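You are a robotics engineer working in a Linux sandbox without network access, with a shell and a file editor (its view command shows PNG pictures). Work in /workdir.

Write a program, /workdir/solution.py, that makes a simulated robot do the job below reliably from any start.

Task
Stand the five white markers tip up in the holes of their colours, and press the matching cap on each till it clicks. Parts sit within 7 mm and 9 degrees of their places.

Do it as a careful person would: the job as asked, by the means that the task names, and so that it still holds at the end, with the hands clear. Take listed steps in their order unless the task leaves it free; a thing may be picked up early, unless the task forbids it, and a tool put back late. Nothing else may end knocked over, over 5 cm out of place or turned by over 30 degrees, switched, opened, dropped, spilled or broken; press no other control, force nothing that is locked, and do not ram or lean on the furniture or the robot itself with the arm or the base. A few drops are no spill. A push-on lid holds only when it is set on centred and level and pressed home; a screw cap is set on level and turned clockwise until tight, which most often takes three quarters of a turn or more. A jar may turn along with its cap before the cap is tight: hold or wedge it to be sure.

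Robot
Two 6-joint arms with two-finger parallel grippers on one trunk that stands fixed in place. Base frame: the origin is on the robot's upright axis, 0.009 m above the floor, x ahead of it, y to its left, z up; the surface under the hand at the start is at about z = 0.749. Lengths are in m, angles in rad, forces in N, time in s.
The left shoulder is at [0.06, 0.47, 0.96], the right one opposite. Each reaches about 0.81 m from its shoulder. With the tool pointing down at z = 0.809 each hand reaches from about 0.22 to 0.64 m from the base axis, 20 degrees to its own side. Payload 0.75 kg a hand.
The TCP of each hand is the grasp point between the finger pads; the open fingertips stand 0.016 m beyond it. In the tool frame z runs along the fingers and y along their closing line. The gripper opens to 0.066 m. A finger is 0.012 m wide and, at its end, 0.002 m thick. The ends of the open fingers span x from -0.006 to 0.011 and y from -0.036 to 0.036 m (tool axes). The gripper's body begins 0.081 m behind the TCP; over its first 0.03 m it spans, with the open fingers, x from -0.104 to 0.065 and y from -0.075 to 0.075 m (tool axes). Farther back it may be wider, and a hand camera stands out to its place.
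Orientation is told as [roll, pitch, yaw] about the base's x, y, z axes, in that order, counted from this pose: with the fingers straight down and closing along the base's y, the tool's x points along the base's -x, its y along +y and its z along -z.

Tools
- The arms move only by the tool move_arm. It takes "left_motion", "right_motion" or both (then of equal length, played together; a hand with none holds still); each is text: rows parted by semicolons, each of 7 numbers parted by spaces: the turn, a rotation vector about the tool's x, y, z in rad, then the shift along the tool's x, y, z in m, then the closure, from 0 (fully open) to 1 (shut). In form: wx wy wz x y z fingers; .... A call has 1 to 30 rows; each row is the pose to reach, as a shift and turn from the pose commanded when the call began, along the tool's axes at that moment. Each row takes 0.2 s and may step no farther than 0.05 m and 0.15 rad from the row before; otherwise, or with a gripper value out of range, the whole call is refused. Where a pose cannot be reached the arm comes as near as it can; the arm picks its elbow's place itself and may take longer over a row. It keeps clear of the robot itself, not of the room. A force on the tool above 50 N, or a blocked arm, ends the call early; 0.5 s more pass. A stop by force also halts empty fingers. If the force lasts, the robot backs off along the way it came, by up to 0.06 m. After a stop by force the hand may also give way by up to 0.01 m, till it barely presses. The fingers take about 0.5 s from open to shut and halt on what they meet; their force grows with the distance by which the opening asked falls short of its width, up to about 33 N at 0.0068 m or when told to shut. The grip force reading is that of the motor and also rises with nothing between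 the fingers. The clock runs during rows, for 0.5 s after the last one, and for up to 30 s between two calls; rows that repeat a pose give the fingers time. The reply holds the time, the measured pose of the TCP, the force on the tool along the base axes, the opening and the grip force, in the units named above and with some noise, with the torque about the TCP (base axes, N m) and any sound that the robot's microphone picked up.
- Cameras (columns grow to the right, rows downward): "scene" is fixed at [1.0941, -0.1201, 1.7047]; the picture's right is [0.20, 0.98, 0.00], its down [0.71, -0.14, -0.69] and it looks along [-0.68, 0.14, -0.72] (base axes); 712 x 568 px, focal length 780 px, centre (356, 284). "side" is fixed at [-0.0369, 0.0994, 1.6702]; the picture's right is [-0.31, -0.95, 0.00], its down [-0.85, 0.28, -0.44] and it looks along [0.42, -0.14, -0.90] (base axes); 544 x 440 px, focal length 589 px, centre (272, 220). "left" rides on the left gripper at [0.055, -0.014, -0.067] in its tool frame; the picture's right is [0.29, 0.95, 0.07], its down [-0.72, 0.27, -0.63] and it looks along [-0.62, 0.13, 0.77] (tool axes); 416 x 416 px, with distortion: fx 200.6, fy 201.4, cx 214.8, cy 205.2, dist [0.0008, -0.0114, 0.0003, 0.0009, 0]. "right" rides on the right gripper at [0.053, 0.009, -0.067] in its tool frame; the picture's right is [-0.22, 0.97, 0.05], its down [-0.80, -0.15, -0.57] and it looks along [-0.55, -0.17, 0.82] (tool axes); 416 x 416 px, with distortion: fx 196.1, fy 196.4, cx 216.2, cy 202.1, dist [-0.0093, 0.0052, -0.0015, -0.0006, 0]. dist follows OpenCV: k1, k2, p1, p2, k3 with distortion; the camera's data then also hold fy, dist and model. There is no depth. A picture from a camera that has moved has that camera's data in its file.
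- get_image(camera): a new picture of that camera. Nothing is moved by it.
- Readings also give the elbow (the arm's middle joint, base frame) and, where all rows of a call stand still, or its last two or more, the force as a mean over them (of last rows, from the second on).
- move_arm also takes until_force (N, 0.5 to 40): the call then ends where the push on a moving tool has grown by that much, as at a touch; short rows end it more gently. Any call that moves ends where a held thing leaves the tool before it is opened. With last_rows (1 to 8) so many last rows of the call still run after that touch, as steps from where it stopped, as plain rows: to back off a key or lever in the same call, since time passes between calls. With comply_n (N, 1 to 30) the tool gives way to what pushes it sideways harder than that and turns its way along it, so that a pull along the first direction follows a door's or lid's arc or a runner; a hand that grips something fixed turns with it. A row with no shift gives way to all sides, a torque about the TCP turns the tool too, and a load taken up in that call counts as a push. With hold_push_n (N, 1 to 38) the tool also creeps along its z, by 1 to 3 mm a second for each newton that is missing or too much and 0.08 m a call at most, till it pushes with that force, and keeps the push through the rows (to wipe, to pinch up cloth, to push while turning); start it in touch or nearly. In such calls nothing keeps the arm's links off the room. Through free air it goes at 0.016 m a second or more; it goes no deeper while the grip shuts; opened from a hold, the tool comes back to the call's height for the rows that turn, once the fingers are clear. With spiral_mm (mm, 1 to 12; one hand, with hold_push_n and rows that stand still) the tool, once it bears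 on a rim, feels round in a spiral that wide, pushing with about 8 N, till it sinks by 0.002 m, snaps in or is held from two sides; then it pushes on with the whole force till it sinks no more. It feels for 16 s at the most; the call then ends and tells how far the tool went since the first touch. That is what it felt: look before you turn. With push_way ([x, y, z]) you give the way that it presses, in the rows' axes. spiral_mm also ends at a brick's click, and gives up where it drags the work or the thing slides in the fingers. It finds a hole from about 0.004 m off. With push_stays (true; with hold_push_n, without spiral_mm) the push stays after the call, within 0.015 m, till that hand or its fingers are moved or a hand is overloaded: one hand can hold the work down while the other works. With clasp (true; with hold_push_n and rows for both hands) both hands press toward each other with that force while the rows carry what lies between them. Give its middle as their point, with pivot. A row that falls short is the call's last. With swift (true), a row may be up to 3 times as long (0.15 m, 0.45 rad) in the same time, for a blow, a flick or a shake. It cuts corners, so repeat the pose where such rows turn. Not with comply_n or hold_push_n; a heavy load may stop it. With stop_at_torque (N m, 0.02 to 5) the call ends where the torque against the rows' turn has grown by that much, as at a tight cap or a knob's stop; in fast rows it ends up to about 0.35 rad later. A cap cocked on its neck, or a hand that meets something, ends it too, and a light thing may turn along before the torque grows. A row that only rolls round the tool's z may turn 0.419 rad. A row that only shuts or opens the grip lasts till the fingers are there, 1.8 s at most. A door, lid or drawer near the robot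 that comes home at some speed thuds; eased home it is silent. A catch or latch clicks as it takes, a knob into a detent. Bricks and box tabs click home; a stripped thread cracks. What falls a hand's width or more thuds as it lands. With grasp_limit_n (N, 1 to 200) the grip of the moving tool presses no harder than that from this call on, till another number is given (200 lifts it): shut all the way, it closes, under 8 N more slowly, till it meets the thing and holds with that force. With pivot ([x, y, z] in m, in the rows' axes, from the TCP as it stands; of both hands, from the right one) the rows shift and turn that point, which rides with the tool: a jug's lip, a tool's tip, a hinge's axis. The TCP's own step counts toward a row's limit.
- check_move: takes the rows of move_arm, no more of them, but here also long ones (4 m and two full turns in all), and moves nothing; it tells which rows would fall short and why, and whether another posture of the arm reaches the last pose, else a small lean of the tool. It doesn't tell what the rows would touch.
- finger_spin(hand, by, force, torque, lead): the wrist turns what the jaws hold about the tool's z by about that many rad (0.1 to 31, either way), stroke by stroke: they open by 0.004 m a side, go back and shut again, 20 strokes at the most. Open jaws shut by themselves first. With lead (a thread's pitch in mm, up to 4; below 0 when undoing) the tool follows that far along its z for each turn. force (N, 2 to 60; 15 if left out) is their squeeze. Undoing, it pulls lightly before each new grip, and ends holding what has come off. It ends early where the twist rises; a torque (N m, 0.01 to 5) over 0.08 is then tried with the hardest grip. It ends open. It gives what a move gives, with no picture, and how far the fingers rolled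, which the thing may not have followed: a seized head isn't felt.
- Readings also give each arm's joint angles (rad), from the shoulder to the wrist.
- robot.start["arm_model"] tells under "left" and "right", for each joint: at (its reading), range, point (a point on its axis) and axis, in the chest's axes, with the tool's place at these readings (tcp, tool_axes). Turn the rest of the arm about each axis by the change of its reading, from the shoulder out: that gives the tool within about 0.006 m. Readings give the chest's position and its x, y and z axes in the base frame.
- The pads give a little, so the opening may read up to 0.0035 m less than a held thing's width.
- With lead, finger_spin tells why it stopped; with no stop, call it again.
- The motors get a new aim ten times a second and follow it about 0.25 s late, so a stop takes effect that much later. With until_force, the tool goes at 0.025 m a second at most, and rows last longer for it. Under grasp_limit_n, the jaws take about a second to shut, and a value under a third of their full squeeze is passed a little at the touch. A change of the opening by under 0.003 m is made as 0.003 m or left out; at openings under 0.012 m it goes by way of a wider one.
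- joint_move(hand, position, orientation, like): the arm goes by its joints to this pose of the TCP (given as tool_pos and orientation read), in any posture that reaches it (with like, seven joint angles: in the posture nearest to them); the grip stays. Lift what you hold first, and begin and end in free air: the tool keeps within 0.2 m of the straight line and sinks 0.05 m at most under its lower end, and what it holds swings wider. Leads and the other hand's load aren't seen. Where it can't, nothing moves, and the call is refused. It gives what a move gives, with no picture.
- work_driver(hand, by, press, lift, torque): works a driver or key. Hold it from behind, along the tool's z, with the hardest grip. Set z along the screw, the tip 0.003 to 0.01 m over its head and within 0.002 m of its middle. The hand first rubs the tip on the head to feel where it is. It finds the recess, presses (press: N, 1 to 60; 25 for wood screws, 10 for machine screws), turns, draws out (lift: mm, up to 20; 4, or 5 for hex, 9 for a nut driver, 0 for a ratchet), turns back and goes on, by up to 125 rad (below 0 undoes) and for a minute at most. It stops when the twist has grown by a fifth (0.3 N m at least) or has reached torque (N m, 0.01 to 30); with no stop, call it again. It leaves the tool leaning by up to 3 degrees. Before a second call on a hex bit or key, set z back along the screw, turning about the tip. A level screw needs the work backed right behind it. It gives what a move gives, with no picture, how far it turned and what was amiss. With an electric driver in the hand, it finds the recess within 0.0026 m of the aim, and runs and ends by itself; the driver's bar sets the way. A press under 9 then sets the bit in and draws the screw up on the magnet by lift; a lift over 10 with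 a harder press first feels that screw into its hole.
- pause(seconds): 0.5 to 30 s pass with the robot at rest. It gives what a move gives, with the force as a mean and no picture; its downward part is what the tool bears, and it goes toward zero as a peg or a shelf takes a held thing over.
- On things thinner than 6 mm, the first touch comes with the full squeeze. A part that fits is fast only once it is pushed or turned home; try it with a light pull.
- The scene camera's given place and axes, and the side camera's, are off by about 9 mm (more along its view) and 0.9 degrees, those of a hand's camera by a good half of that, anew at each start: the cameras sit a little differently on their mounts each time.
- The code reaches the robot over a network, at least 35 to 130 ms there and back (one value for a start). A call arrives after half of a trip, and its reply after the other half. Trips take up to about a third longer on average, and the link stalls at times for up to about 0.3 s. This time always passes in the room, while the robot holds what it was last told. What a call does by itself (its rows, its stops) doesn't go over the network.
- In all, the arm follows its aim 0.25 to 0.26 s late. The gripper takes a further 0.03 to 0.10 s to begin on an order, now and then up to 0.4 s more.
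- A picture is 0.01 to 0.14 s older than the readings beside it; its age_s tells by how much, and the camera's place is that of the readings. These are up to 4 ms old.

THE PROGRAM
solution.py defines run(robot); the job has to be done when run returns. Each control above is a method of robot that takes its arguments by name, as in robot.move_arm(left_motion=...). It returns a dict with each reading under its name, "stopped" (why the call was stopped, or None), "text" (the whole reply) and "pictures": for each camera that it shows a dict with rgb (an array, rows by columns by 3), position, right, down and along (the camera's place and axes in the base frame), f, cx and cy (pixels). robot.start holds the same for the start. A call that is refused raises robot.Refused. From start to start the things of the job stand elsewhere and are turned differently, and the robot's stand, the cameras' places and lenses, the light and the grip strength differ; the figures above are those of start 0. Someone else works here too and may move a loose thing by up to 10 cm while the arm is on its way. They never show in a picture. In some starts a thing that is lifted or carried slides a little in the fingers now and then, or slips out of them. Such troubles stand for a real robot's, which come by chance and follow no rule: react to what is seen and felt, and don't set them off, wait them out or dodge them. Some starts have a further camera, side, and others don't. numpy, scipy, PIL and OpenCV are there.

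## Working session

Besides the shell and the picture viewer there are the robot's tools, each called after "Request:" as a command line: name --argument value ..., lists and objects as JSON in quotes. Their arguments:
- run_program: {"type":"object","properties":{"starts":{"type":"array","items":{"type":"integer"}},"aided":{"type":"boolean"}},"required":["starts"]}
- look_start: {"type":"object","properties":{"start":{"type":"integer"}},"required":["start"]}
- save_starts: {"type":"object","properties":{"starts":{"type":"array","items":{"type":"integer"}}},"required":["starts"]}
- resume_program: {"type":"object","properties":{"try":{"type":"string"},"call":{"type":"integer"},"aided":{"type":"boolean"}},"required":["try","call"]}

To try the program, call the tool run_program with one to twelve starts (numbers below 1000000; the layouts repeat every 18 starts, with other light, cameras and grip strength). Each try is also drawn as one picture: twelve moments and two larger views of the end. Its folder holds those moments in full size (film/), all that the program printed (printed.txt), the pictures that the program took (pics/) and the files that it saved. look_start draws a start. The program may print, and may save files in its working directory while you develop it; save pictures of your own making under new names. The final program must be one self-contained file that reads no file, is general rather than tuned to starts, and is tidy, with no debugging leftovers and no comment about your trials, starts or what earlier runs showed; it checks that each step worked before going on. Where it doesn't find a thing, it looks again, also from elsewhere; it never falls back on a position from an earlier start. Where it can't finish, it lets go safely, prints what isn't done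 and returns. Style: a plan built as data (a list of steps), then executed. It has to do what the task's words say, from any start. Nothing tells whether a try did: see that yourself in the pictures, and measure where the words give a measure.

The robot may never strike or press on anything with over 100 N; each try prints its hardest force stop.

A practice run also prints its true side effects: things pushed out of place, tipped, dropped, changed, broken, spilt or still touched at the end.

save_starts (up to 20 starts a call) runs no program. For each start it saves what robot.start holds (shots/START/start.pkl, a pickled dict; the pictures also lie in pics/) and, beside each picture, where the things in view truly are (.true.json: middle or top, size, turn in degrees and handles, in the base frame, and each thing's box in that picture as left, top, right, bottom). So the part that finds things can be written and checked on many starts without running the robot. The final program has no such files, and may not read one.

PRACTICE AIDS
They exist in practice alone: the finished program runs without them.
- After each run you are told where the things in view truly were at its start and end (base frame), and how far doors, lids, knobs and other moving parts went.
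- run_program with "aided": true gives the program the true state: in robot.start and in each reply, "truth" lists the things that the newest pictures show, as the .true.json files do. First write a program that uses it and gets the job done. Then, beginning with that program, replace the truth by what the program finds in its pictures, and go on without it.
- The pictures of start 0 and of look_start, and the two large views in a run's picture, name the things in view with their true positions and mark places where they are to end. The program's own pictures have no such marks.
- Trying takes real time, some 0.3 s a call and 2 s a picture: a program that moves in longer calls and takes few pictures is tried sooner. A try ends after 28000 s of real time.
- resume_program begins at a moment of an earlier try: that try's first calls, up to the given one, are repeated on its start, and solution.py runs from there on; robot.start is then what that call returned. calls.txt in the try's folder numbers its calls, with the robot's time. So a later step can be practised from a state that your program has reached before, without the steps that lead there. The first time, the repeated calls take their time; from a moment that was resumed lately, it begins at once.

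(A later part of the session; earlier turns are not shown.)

View /workdir/dev/m0.png

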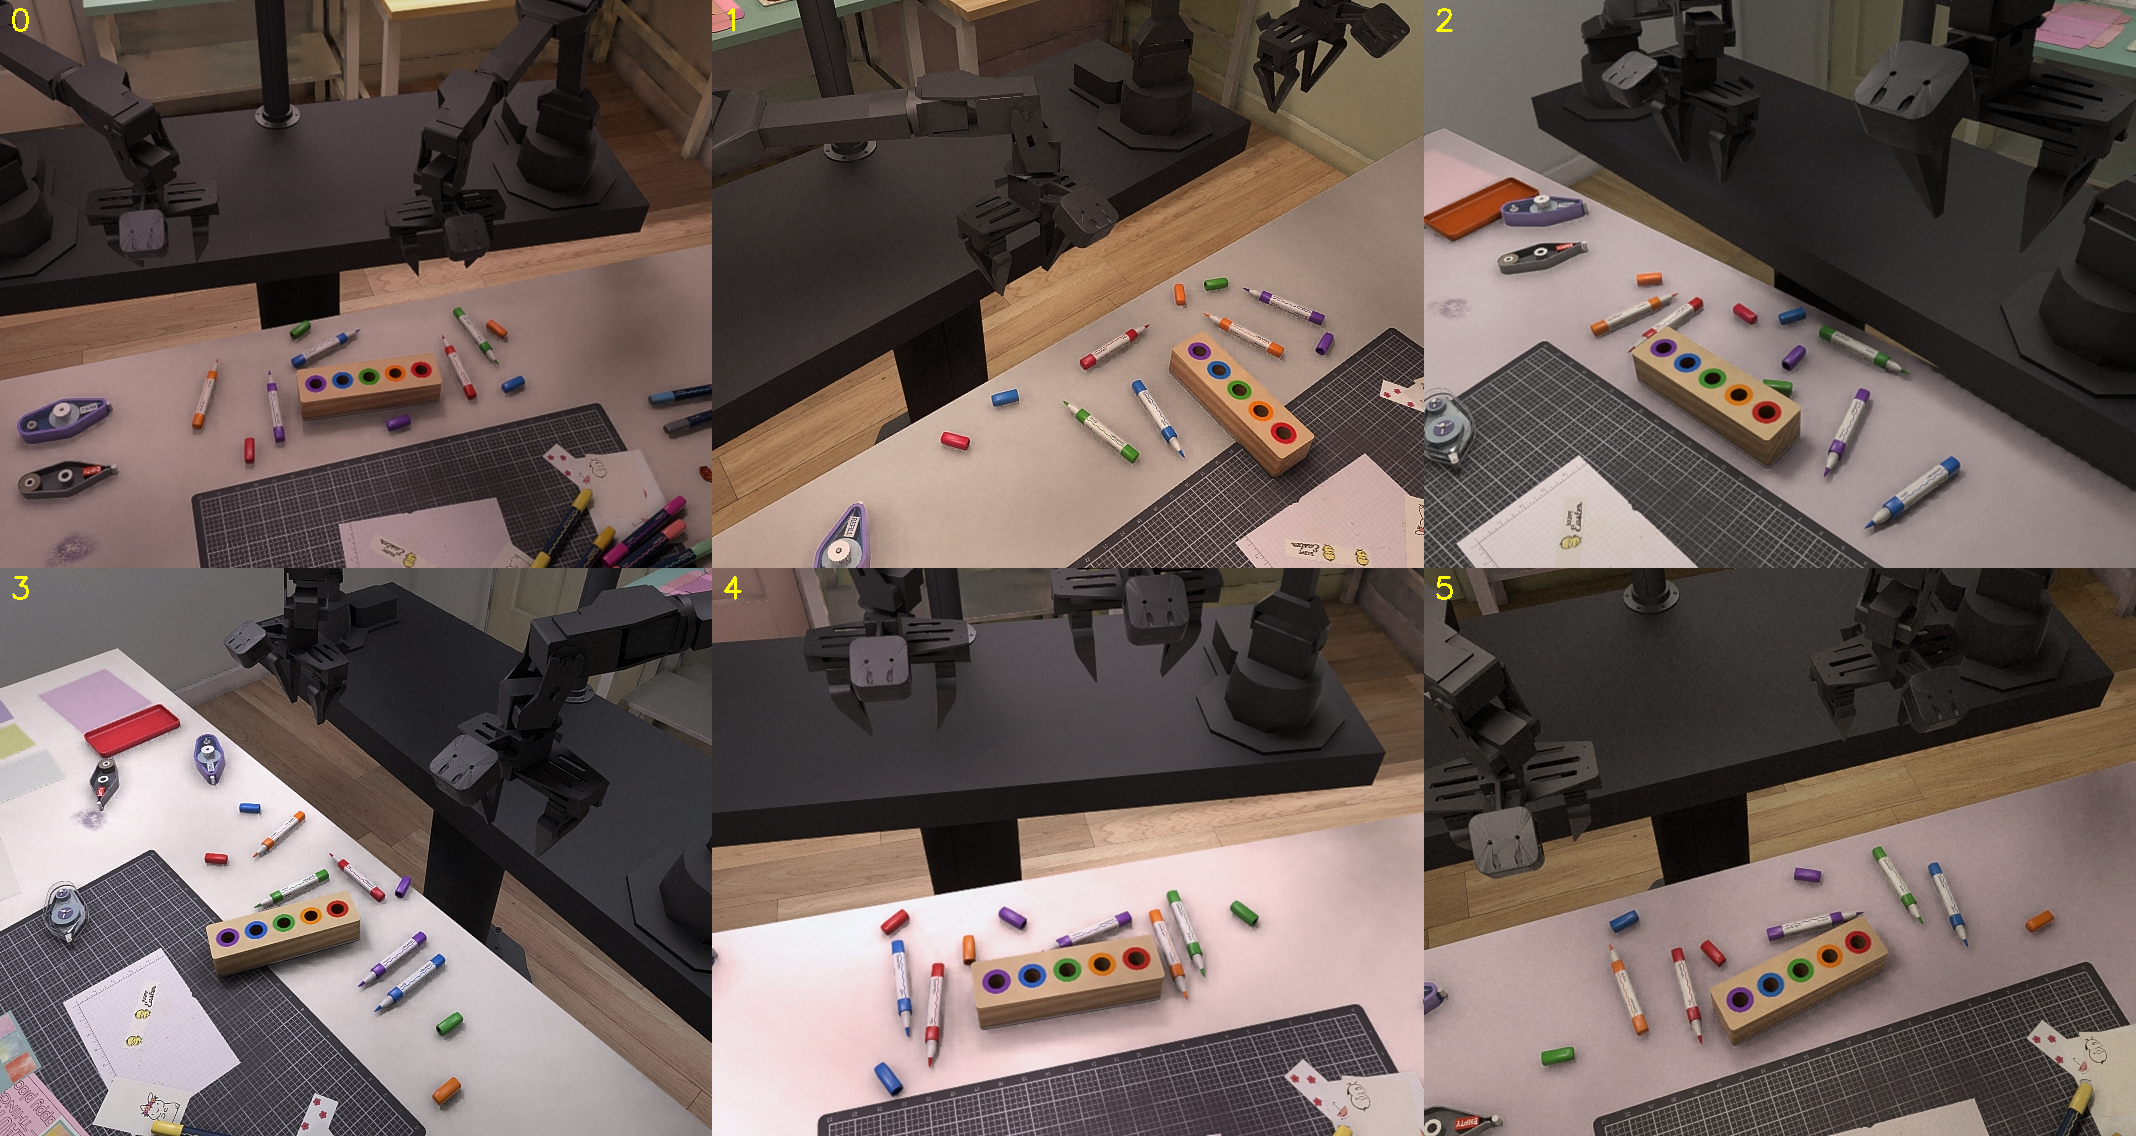

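View /workdir/dev/m1.png

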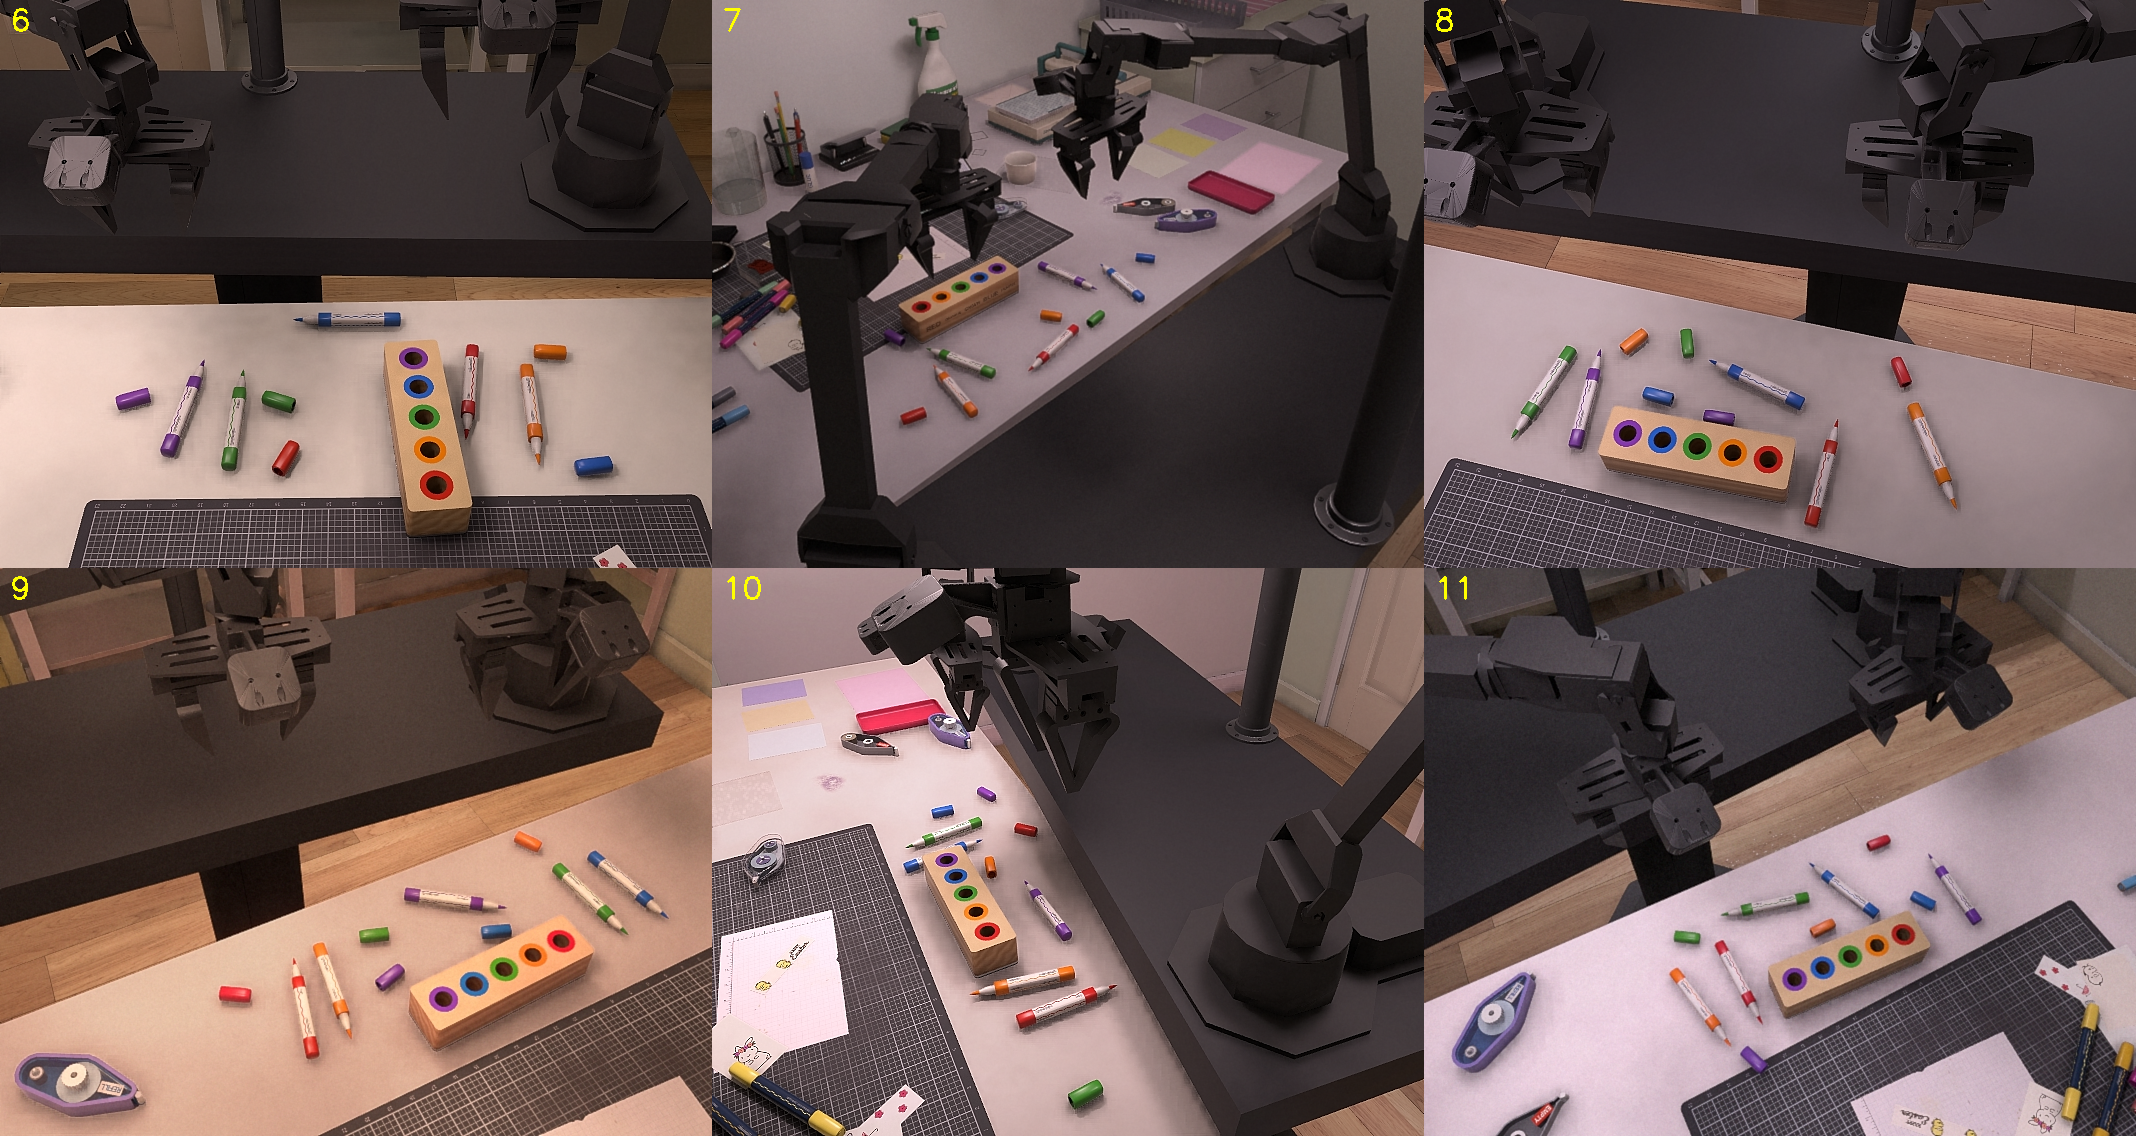

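View /workdir/dev/m2.png

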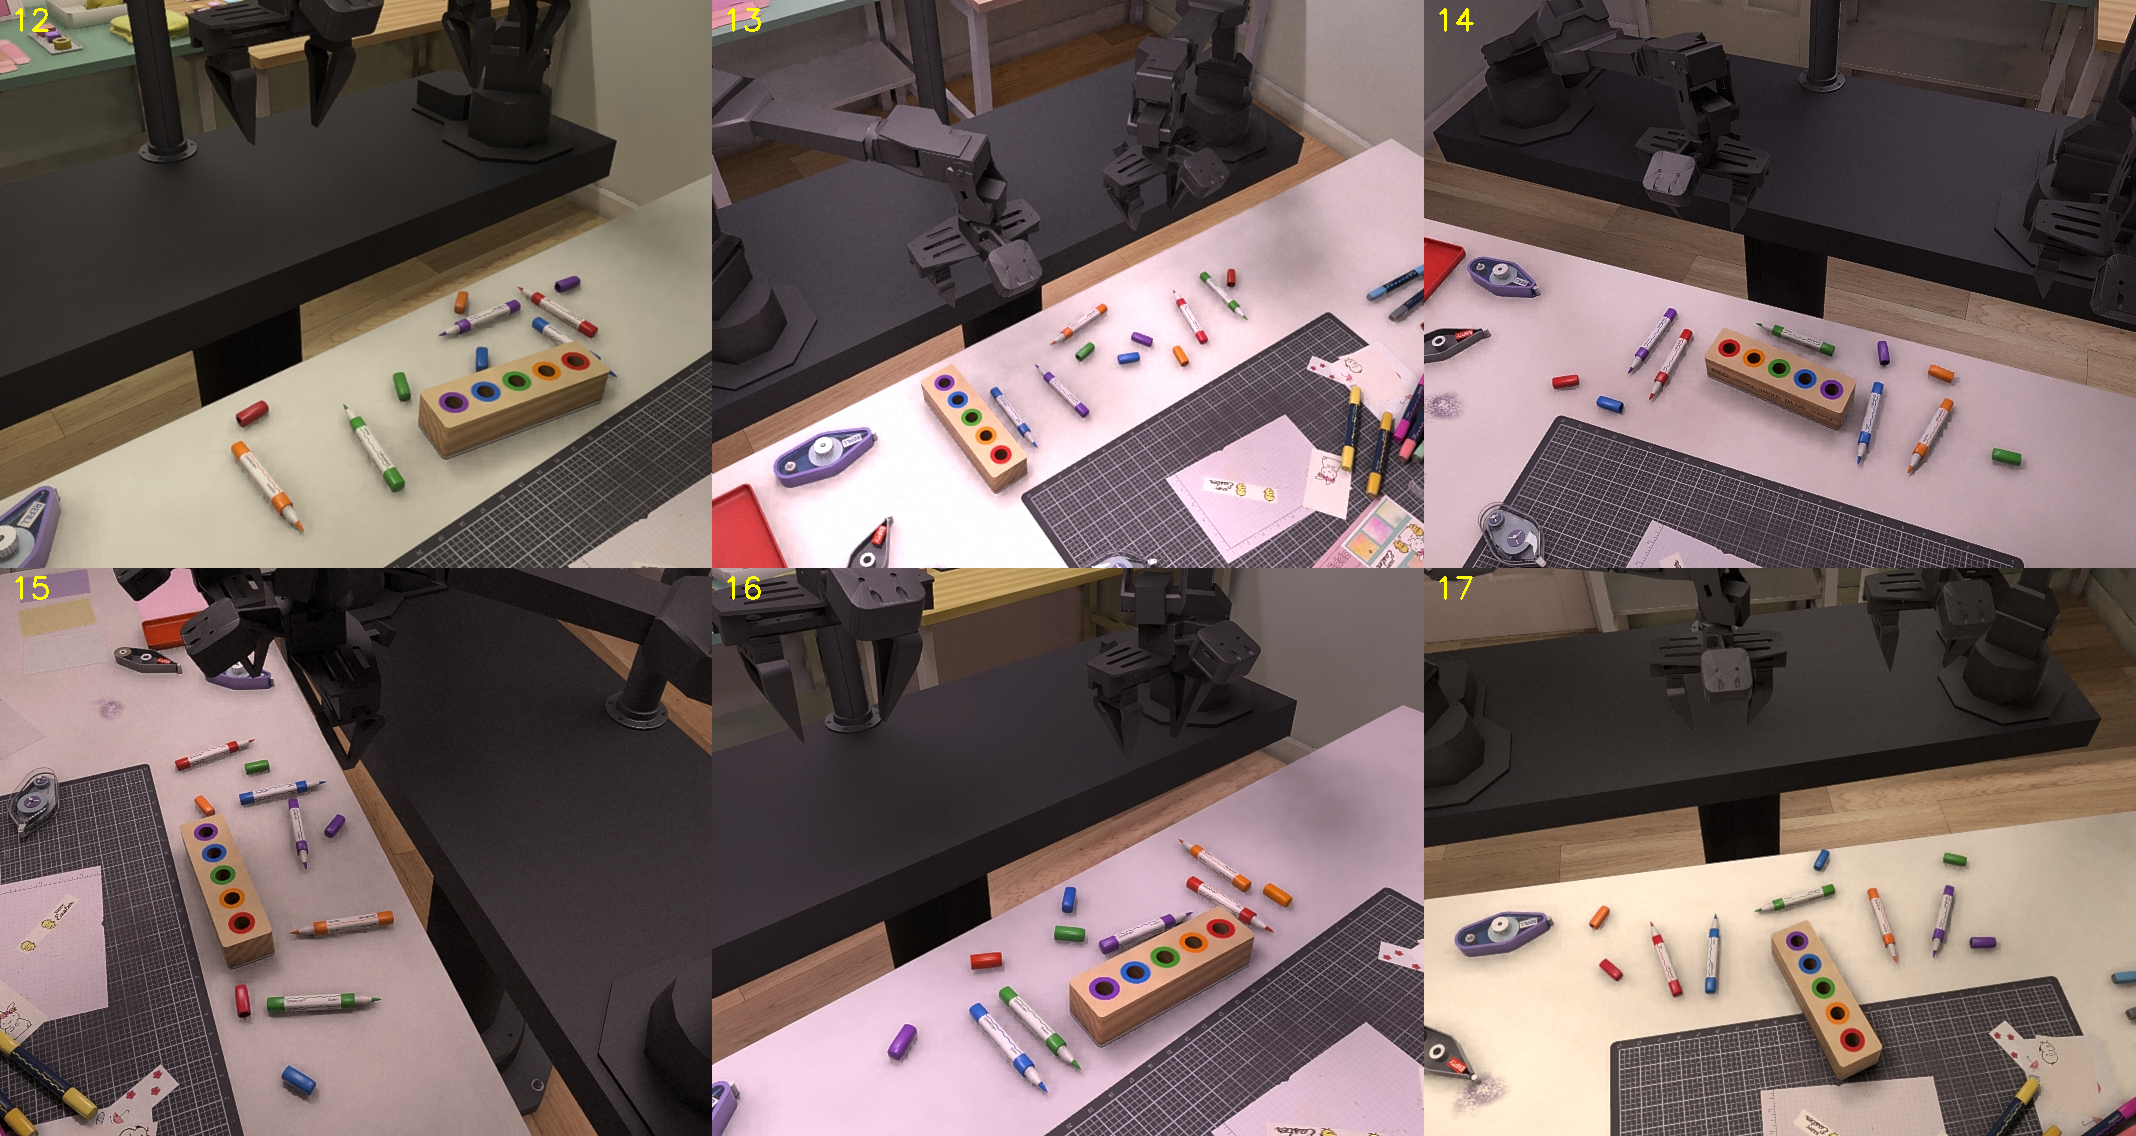

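```bash
cd /workdir; cat > dev/z.py <<'E'
import pickle,numpy as np,cv2
s=pickle.load(open('shots/6/start.pkl','rb'))
im=s['pictures']['scene']['rgb'][290:550,100:630,::-1]
cv2.imwrite('dev/z.png',cv2.resize(im,None,fx=3,fy=3,interpolation=cv2.INTER_CUBIC))
ims=[]
for i in range(8):
    s=pickle.load(open(f'shots/{i}/start.pkl','rb'))
    ims.append(s['pictures']['left' if i%2 else 'right']['rgb'][:,:,::-1])
cv2.imwrite('dev/z2.png',np.vstack([np.hstack(ims[:4]),np.hstack(ims[4:])]))
from scipy.spatial.transform import Rotation as R
R0=np.diag([-1.,1,-1])
for i in range(20):
    s=pickle.load(open(f'shots/{i}/start.pkl','rb'))
    for h in ('left','right'):
        Rt=R.from_euler('xyz',s[h+'_orientation']).as_matrix()@R0
        p=s['pictures'][h]
        print(i,h,np.round(Rt.T@(p['position']-s[h+'_tool_pos']),3),np.round(Rt.T@p['along'],2),np.round(Rt.T@p['right'],2),s[h+'_orientation'],np.round(np.abs(np.array(s['arm_model'][h]['tool_axes']).T-Rt).max(),4))
    print('   side',s['pictures']['side']['position'])
E
python3 dev/z.py
```

```text
0 left [ 0.055 -0.014 -0.068] [-0.62  0.13  0.77] [0.3  0.95 0.07] [0.012, 0.012, -0.004] 0.0007
0 right [ 0.053  0.01  -0.066] [-0.55 -0.17  0.82] [-0.22  0.97  0.05] [-0.012, 0.012, 0.004] 0.0012
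   side [-0.0369  0.0994  1.6702]
1 left [ 0.05  -0.01  -0.069] [-0.56  0.2   0.8 ] [ 0.22  0.97 -0.09] [0.005, 0.014, -0.002] 0.0009
1 right [ 0.053  0.01  -0.066] [-0.5  -0.17  0.85] [-0.21  0.98  0.07] [-0.014, 0.014, 0.005] 0.0006
   side [0.5846 0.1507 1.7764]
2 left [ 0.053 -0.009 -0.067] [-0.5   0.18  0.85] [ 0.26  0.96 -0.05] [0.004, 0.012, -0.002] 0.001
2 right [ 0.051  0.017 -0.065] [-0.53 -0.07  0.84] [-0.2   0.98 -0.05] [-0.016, 0.009, 0.005] 0.0011
   side [0.4744 0.1259 1.6983]
3 left [ 0.05  -0.008 -0.069] [-0.59  0.14  0.8 ] [ 0.22  0.98 -0.01] [0.007, 0.012, -0.002] 0.0009
3 right [ 0.052  0.013 -0.062] [-0.54 -0.19  0.82] [-0.32  0.95  0.01] [-0.012, 0.012, 0.005] 0.0009
   side [ 0.6031 -0.0382  2.0524]
4 left [ 0.047 -0.007 -0.067] [-0.53  0.21  0.82] [ 0.3   0.95 -0.06] [0.01, 0.009, -0.002] 0.0013
4 right [ 0.046  0.02  -0.063] [-0.61 -0.09  0.79] [-0.16  0.99 -0.01] [-0.016, 0.009, 0.005] 0.0009
   side [0.7299 0.2952 2.026 ]
5 left [ 0.054 -0.01  -0.065] [-0.51  0.11  0.85] [0.27 0.96 0.04] [0.012, 0.012, -0.003] 0.0004
5 right [ 0.056  0.02  -0.069] [-0.63 -0.2   0.75] [-0.24  0.97  0.05] [-0.012, 0.012, 0.004] 0.0009
   side [0.5482 0.1583 2.0922]
6 left [ 0.051 -0.019 -0.068] [-0.5   0.2   0.85] [ 0.34  0.94 -0.02] [0.01, 0.012, 0.0] 0.0005
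6 right [ 0.048  0.008 -0.064] [-0.55 -0.12  0.83] [-0.16  0.99  0.04] [-0.016, 0.01, 0.005] 0.0009
   side [ 0.5568 -0.0909  2.0341]
7 left [ 0.047 -0.011 -0.069] [-0.53  0.08  0.85] [0.26 0.96 0.07] [0.012, 0.009, -0.004] 0.0004
7 right [ 0.053  0.016 -0.068] [-0.56 -0.22  0.8 ] [-0.35  0.94  0.01] [-0.012, 0.01, 0.005] 0.0006
   side [ 0.5397 -0.1738  1.6924]
8 left [ 0.046 -0.006 -0.065] [-0.57  0.16  0.8 ] [0.32 0.95 0.04] [0.016, 0.009, -0.005] 0.001
8 right [ 0.045  0.018 -0.064] [-0.59 -0.18  0.79] [-0.21  0.98  0.07] [-0.01, 0.011, 0.002] 0.0004
   side [ 0.0664 -0.3197  1.7096]
9 left [ 0.052 -0.015 -0.066] [-0.6   0.2   0.77] [ 0.2   0.97 -0.09] [0.01, 0.01, -0.002] 0.0011
9 right [ 0.055  0.013 -0.067] [-0.63 -0.11  0.77] [-0.27  0.96 -0.09] [-0.016, 0.007, 0.003] 0.0006
   side [0.6476 0.2877 2.0359]
10 left [ 0.053 -0.02  -0.069] [-0.62  0.22  0.75] [ 0.25  0.96 -0.08] [0.005, 0.012, 0.002] 0.0007
10 right [ 0.053  0.023 -0.068] [-0.52 -0.08  0.85] [-0.22  0.97 -0.05] [-0.018, 0.007, 0.005] 0.0008
   side [-0.1157  0.2729  1.6822]
11 left [ 0.051 -0.01  -0.071] [-0.61  0.17  0.77] [0.28 0.96 0.02] [0.011, 0.011, -0.003] 0.0011
11 right [ 0.046  0.009 -0.063] [-0.62 -0.22  0.75] [-0.23  0.97  0.09] [-0.014, 0.007, 0.003] 0.0006
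   side [0.5237 0.0602 2.0591]
12 left [ 0.051 -0.01  -0.065] [-0.54  0.21  0.81] [ 0.28  0.96 -0.06] [0.013, 0.011, -0.003] 0.0012
12 right [ 0.051  0.017 -0.065] [-0.59 -0.19  0.78] [-0.2   0.98  0.08] [-0.014, 0.009, 0.005] 0.0005
   side [ 0.544  -0.0782  2.0452]
13 left [ 0.056 -0.011 -0.07 ] [-0.55  0.11  0.83] [0.28 0.96 0.07] [0.014, 0.01, -0.005] 0.0007
13 right [ 0.05   0.015 -0.068] [-0.62 -0.2   0.76] [-0.33  0.94 -0.02] [-0.012, 0.01, 0.003] 0.0013
   side [ 0.0545 -0.0835  1.7515]
14 left [ 0.051 -0.018 -0.066] [-0.65  0.11  0.75] [0.18 0.98 0.02] [0.0, 0.012, 0.001] 0.0006
14 right [ 0.05   0.013 -0.063] [-0.54 -0.17  0.83] [-0.27  0.96  0.03] [-0.014, 0.01, 0.005] 0.0005
   side [ 0.7667 -0.0517  2.0437]
15 left [ 0.043 -0.015 -0.066] [-0.57  0.15  0.81] [0.32 0.95 0.05] [0.012, 0.011, -0.004] 0.0005
15 right [ 0.05   0.019 -0.066] [-0.54 -0.13  0.83] [-0.21  0.98  0.02] [-0.014, 0.009, 0.005] 0.0006
   side [0.1158 0.2795 2.0939]
16 left [ 0.05  -0.008 -0.07 ] [-0.53  0.14  0.83] [0.27 0.96 0.01] [0.012, 0.011, -0.004] 0.0013
16 right [ 0.049  0.018 -0.069] [-0.61 -0.23  0.76] [-0.35  0.94  0.01] [-0.012, 0.007, 0.002] 0.0005
   side [0.4624 0.0547 1.7144]
17 left [ 0.05  -0.016 -0.07 ] [-0.62  0.12  0.77] [0.28 0.96 0.08] [0.012, 0.009, -0.001] 0.0012
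17 right [ 0.047  0.018 -0.064] [-0.59 -0.15  0.79] [-0.19  0.98  0.05] [-0.015, 0.009, 0.005] 0.0008
   side [0.3898 0.141  1.7386]
18 left [ 0.053 -0.017 -0.068] [-0.57  0.08  0.82] [0.17 0.99 0.02] [0.013, 0.012, -0.003] 0.0016
18 right [ 0.056  0.011 -0.067] [-0.49 -0.19  0.85] [-0.34  0.94  0.02] [-0.011, 0.008, 0.005] 0.0008
   side [0.3687 0.2181 1.7019]
19 left [ 0.046 -0.015 -0.069] [-0.57  0.2   0.79] [ 0.26  0.96 -0.06] [0.009, 0.012, -0.004] 0.0002
19 right [ 0.05   0.01  -0.068] [-0.57 -0.21  0.79] [-0.28  0.96  0.05] [-0.016, 0.014, 0.005] 0.0007
   side [0.7299 0.055  2.1041]
```

View /workdir/dev/z.png

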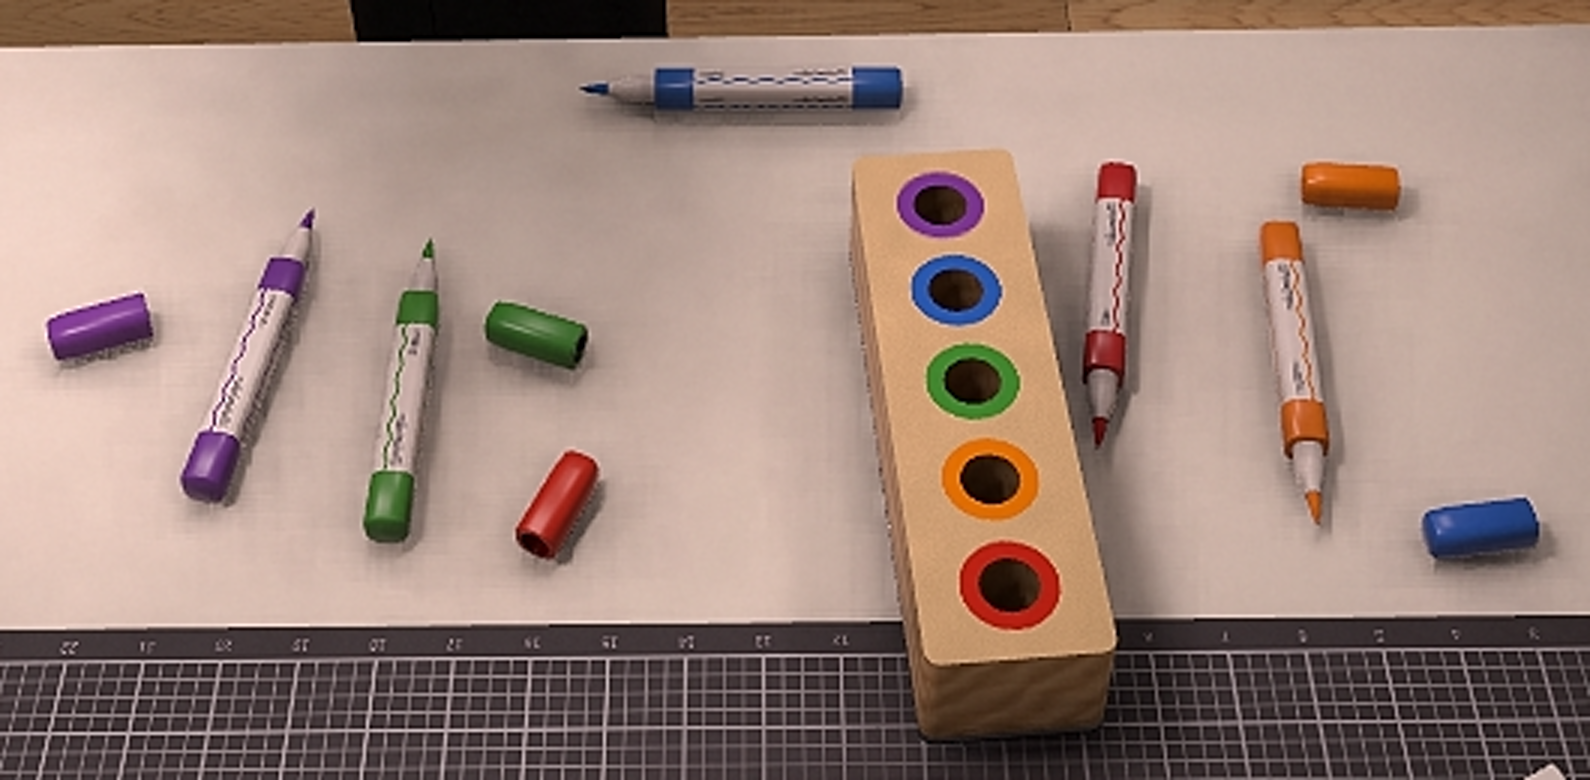

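View /workdir/dev/z2.png

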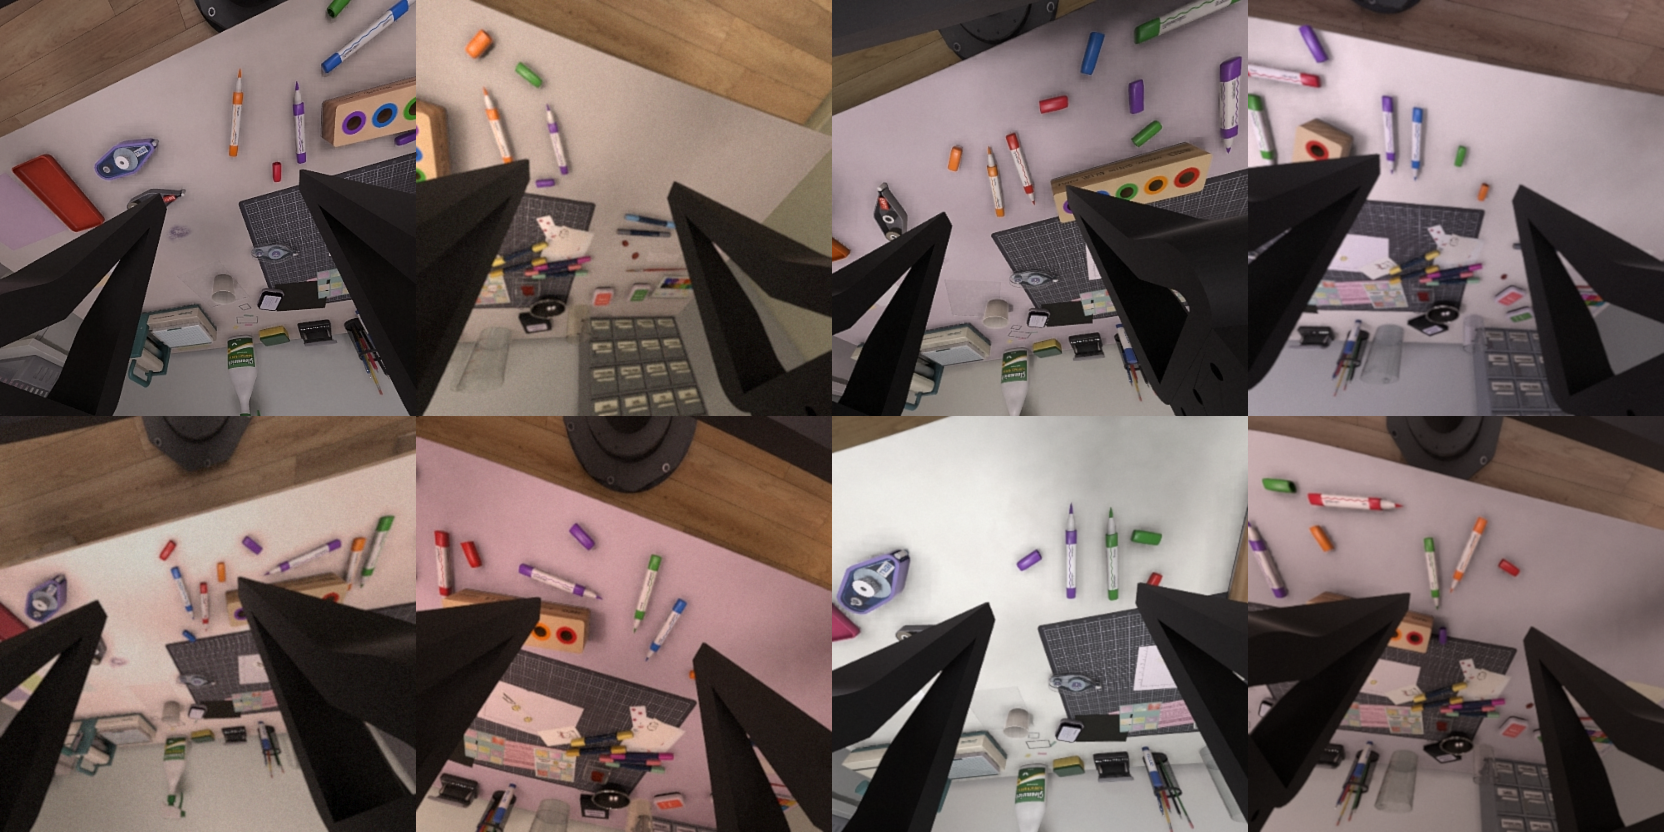

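```bash
cd /workdir; cat > dev/pnp.py <<'E'
import pickle,json,numpy as np,cv2
from scipy.spatial.transform import Rotation as R
from scipy.optimize import least_squares
np.set_printoptions(precision=1,suppress=True,linewidth=200)
R0=np.diag([-1.,1,-1])
def proj(p,Rc,c,X):
    Y=(X-c)@Rc
    K=np.array([[p['f'],0,p['cx']],[0,p.get('fy',p['f']),p['cy']],[0,0,1]])
    return cv2.projectPoints(Y,np.zeros(3),np.zeros(3),K,np.array(p.get('dist',np.zeros(5)),float))[0][:,0]
def pts(t):
    c=np.array(t['centre']);n=t['name']
    if n=='marker stand':
        return c+np.array([[a,b,d] for a in(-.5,.5) for b in (-.5,.5) for d in(-.5,.5)])*t['size']@R.from_euler('z',t['yaw'],degrees=True).as_matrix().T
    a=np.radians(t['yaw']+(90 if 'brush' in n else 0));u=np.array([np.cos(a),np.sin(a),0]);v=np.array([-u[1],u[0],0]);w=np.array([0,0,1.])
    L=t['size'][2]
    prof=[(-L/2,.007),(L/2-.03,.0075),(L/2,.0005)] if 'brush' in n else [(-L/2,.007),(L/2,.007)]
    return np.array([c+u*s+r*(v*np.cos(b)+w*np.sin(b)) for s,r in prof for b in np.arange(16)*np.pi/8])
def truecam(p,things):
    H,W=p['rgb'].shape[:2]
    T=[t for t in things if (t['name'].endswith('brush marker') or t['name'].endswith('marker cap')) and t.get('box') and t['tilt']>80 and min(t['box'][:2])>1 and t['box'][2]<W-2 and t['box'][3]<H-2]
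    if len(T)<3: return None
    Rc=np.c_[p['right'],p['down'],p['along']];c=p['position']
    P=[pts(t) for t in T]
    def f(x):
        r=[]
        for t,X in zip(T,P):
            u=proj(p,R.from_rotvec(x[:3]).as_matrix()@Rc,c+x[3:],X)
            r+=list(np.r_[u.min(0),u.max(0)]-t['box'])
        return np.array(r)
    o=least_squares(f,np.zeros(6),loss='soft_l1')
    return R.from_rotvec(o.x[:3]).as_matrix()@Rc,c+o.x[3:],o,len(T)
if __name__=='__main__':
  for i in range(20):
    s=pickle.load(open(f'shots/{i}/start.pkl','rb'))
    for h in ('left','right'):
        p=s['pictures'][h]
        r=truecam(p,json.load(open(f'shots/{i}/pics/000_{h}.true.json'))['things'])
        if r is None: continue
        o=r[2]
        d=np.array(s[h+'_tool_pos'])-p['position']
        print(i,h,r[3],'rot',np.degrees(o.x[:3]),'cam',o.x[3:]*1e3,'tcp',(o.x[3:]+R.from_rotvec(o.x[:3]).apply(d)-d)*1e3,'rms %.2f'%np.sqrt(np.mean(o.fun**2)), o.fun.reshape(-1,4).mean(0))
E
python3 dev/pnp.py
```

```text
0 left 4 rot [ 2.  -5.3  0.2] cam [-11.2  -6.4   1.3] tcp [-5.2 -3.9  7.1] rms 0.60 [ 0.4  0.3 -0.3 -0.3]
0 right 3 rot [ 1.2 -0.8 -3.7] cam [-7.7 11.6 -1.3] tcp [-7.5  9.6 -0.9] rms 0.41 [ 0.5 -0.  -0.4  0. ]
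1 left 5 rot [ 3.6 -0.9  1.6] cam [ 0.1 -7.5 -3.1] tcp [ 0.7 -1.8 -1.6] rms 1.01 [ 0.1 -0.2 -0.1  0.8]
1 right 4 rot [-6.  -6.   2.3] cam [-7.3  7.1 -8.6] tcp [-0.1  2.7 -1.3] rms 0.23 [ 0.1 -0.1 -0.1  0.1]
2 left 4 rot [1.4 2.9 0.3] cam [ 7.4  5.5 -9. ] tcp [  3.9   7.4 -11.3] rms 0.55 [ 0.3 -0.1 -0.3  0.1]
2 right 8 rot [-2.  -5.7  0.1] cam [-18.8  10.8  -0. ] tcp [-12.6   8.7   6. ] rms 0.86 [ 0.7  0.2 -0.6 -0.3]
3 left 5 rot [-0.5 -2.8  1.9] cam [-7.6  7.6 -3.5] tcp [-4.5  8.7 -1.1] rms 0.38 [ 0.2  0.  -0.2 -0. ]
3 right 4 rot [-2.  -3.7  2.6] cam [ 5.2  2.8 -1.5] tcp [9.7 3.  2.5] rms 0.71 [-0.7  0.   0.3 -0.1]
4 left 7 rot [ 0.9  0.3 -0.6] cam [ -8.1  -2.6 -11.4] tcp [ -8.3  -2.  -11.5] rms 6.53 [ 0.2  0.1 -0.2  4.7]
4 right 9 rot [-0.4 -1.5  0.4] cam [-2.2  6.9 -4.5] tcp [-0.3  6.8 -3.1] rms 1.26 [-0.  -0.1 -0.1  0.7]
5 left 7 rot [-2.1 -2.6  3.1] cam [-14.1   1.3 -15.5] tcp [-11.7   1.8 -13.4] rms 3.46 [ 0.2 -0.1  2.   1.3]
5 right 5 rot [ 2.4 -3.2 -3. ] cam [-27.2  -5.6  -1.2] tcp [-24.6  -5.7   1. ] rms 0.65 [ 0.3  0.1 -0.3  0. ]
6 left 9 rot [ 1.2 -1.  -0.7] cam [-3.2  1.1 -5.7] tcp [-1.8  1.9 -4.4] rms 0.66 [ 0.2 -0.2 -0.2  0.2]
6 right 5 rot [ 2.4  0.7 -2.5] cam [7.  4.4 4.7] tcp [5.9 5.1 3.8] rms 2.92 [-0.4 -0.1 -0.2  2.2]
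7 left 7 rot [ 2.2 -0.9 -1.3] cam [-4.  -1.1 -0.6] tcp [-2.6  0.6  0.6] rms 0.59 [ 0.1  0.3 -0.1 -0.2]
7 right 7 rot [-1.3 -3.3  1.3] cam [ 10.8   7.8 -13. ] tcp [14.9  7.5 -9.5] rms 0.75 [ 0.6  0.1 -0.4 -0.1]
8 left 7 rot [ 1.8 -0.1  2. ] cam [ 5.9 -0.3 -4.6] tcp [ 5.7  3.4 -4.2] rms 0.33 [ 0.1  0.  -0.  -0. ]
8 right 8 rot [ 3.5  0.3 -3.1] cam [-4.1 12.7 12.4] tcp [-5.4 14.3 11.1] rms 0.67 [ 0.2  0.2 -0.3 -0.2]
9 left 7 rot [-1.2  1.   0.8] cam [  9.2   3.9 -10.1] tcp [  7.8   3.2 -11.4] rms 0.44 [ 0.1  0.  -0.1 -0. ]
9 right 7 rot [-0.3  0.4 -0.7] cam [-1.  -5.1  7.3] tcp [-1.7 -6.1  6.9] rms 0.58 [-0.1  0.3  0.2 -0.3]
10 left 3 rot [ 1.  -2.7  2.3] cam [-28.7 -15.1  -2.3] tcp [-26.4 -11.8   0.6] rms 0.37 [ 0.2 -0.2 -0.1  0.1]
10 right 6 rot [-1.  -1.   0.1] cam [ 4.6 -0.8  4.3] tcp [ 5.8 -1.9  5.7] rms 0.43 [ 0.1 -0.1 -0.1  0.2]
11 left 5 rot [ 5.7 -0.6 -1.3] cam [ 2.  -3.6  4.2] tcp [3.1 2.3 6.1] rms 0.43 [-0.3  0.1  0.3 -0. ]
11 right 5 rot [-1.8  1.5 -0.3] cam [17.6 -4.3  1.2] tcp [15.9 -6.6  0.4] rms 0.96 [ 0.8 -0.  -0.8  0.1]
12 left 8 rot [ 2.  -2.5 -1.4] cam [-14.6  -1.8  -1.7] tcp [-11.6  -0.8   0.9] rms 0.41 [ 0.   0.1 -0.  -0.1]
12 right 8 rot [ 0.5 -1.  -0.4] cam [-2.7  3.9  7.1] tcp [-1.6  4.1  7.9] rms 2.08 [ 0.2  0.  -0.2  1.3]
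13 left 9 rot [ 1.9 -5.6  2.6] cam [-14.7 -13.8 -11.2] tcp [-8.8 -8.9 -5. ] rms 0.56 [-0.   0.1 -0.1 -0.1]
13 right 4 rot [ 0.5  3.3 -1.5] cam [ 0.8 -9.6 10.1] tcp [ -3.6 -10.3   7.3] rms 0.54 [ 0.1  0.3 -0.1 -0.1]
14 left 5 rot [-1.2  1.1  0.2] cam [-8.8  1.9  1.2] tcp [-10.1   0.7  -0.1] rms 0.36 [ 0.1  0.1 -0.1 -0.1]
14 right 5 rot [-1.1 -4.2  2.3] cam [-11.2   4.9 -12.7] tcp [-6.2  5.8 -8.6] rms 1.04 [-0.7 -0.1  0.1  0.2]
15 left 6 rot [ 0.2 -1.8 -3.1] cam [-11.9   0.1  -4. ] tcp [-9.  -2.  -2.5] rms 1.24 [ 0.1  1.1 -0.3 -0.7]
15 right 6 rot [-0.   2.9 -0.3] cam [ 1.1 -0.4  1.2] tcp [-2.4 -0.7 -1.2] rms 0.38 [ 0.   0.1 -0.  -0.1]
16 left 8 rot [ 1.7 -3.5  1.8] cam [-4.5 -7.1 -9.8] tcp [-0.7 -3.4 -6.3] rms 0.74 [ 0.2 -0.  -0.2  0. ]
16 right 5 rot [-3.5  1.5 -0.3] cam [ 4.8 -0.8  6. ] tcp [ 2.9 -5.3  6. ] rms 0.57 [ 0.1  0.2 -0.  -0.2]
17 left 8 rot [-1.8 -1.4 -4.1] cam [-16.5   2.1   4.9] tcp [-13.7  -3.8   5.7] rms 0.50 [ 0.1  0.1 -0.2 -0. ]
17 right 7 rot [-0.4 -4.5 -2.3] cam [-12.    5.8  -1.2] tcp [-7.9  3.4  2.8] rms 2.50 [-0.3 -0.1  0.1  1.7]
18 left 5 rot [ 2.7 -5.4 -0.7] cam [ -8.7 -16.  -11.5] tcp [ -2.3 -13.6  -5.4] rms 0.74 [ 0.6  0.2 -0.3 -0.3]
18 right 6 rot [ 1.6  0.7 -4.8] cam [-3.4  5.1  7.5] tcp [-5.3  2.5  6.5] rms 0.55 [ 0.  -0.3 -0.   0.2]
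19 left 7 rot [ 2.9 -1.1  2.1] cam [-1.3 -7.  -1.6] tcp [-0.6 -1.8  0.2] rms 0.49 [ 0.1 -0.2 -0.2  0.3]
19 right 4 rot [-4.4 -4.8  1.3] cam [ -2.2   1.2 -21.5] tcp [  3.7  -2.6 -16.1] rms 0.43 [ 0.1  0.  -0.1 -0.1]
```

```bash
cd /workdir; cat > solution.py <<'E'
import numpy as np, pickle, time, os
from scipy.spatial.transform import Rotation as Rot
np.set_printoptions(precision=1,suppress=True,linewidth=200)
R0=np.diag([-1.,1,-1])
LOG=[]
def pose(r,h): return Rot.from_euler('xyz',r[h+'_orientation']).as_matrix()@R0, np.array(r[h+'_tool_pos'])
def run(robot):
    h='right'
    print(os.getcwd(),os.listdir('.'),dir(robot))
    t0=time.time()
    r=robot.joint_move(hand=h,position=[0.40,-0.14,0.90],orientation=[0,0,0])
    print(r['text'],list(r.keys()),time.time()-t0)
    Rc,pc=R0.copy(),np.array([0.40,-0.14,0.90])
    def go(R,p,g=0,n=None,hold=0,**k):
        nonlocal Rc,pc
        p=np.array(p)
        w=Rot.from_matrix(Rc.T@R).as_rotvec();d=Rc.T@(p-pc)
        n=n or int(max(1,np.ceil(np.linalg.norm(w)/.1),np.ceil(np.linalg.norm(d)/.02)))
        rows=[np.r_[w*min(1,i/n),d*min(1,i/n),g] for i in range(1,n+1+hold)]
        t0=time.time()
        r=robot.move_arm(**{h+'_motion':';'.join(' '.join('%.5f'%v for v in x) for x in rows)},**k)
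        Rc,pc=R,p
        Rm,pm=pose(r,h)
        print('cmd',p*1e3,'err',(pm-p)*1e3,np.degrees(Rot.from_matrix(Rm@R.T).as_rotvec()),r[h+'_contact_force'],r[h+'_joint angles'],r['stopped'],list(r['pictures']),'%.2f %.2f'%(r['time'],time.time()-t0))
        return r
    def snap():
        t0=time.time()
        r=robot.get_image(camera=h);LOG.append(r);print('snap',time.time()-t0);return r
    r=go(R0,pc);print(r['text'],list(r.keys()))
    r=snap();print(r['text'],list(r.keys()))
    for ax in range(3):
        for d in [2,2,2,2,2,-2,-2,-2,-2,-2,-2,-2]:
            go(R0,pc+np.eye(3)[ax]*d/1e3)
    go(R0,[0.40,-0.10,0.83]);snap()
    go(R0,[0.50,-0.133,0.80]);snap()
    go(Rot.from_euler('z',1.5).as_matrix()@R0,[0.49,-0.11,0.80]);snap()
    go(Rot.from_euler('z',1.5).as_matrix()@R0,[0.38,-0.15,0.80]);snap()
    go(R0,[0.44,0.0,0.86]);snap()
    go(R0,[0.45,0.0,0.83],g=1,hold=3);snap()
    go(R0,[0.45,0.0,0.83],g=.75,hold=3);snap()
    go(R0,[0.45,0.0,0.83],g=.5,hold=3);snap()
    pickle.dump(LOG,open('log.pkl','wb'))
E
```

```text
(no output)
```

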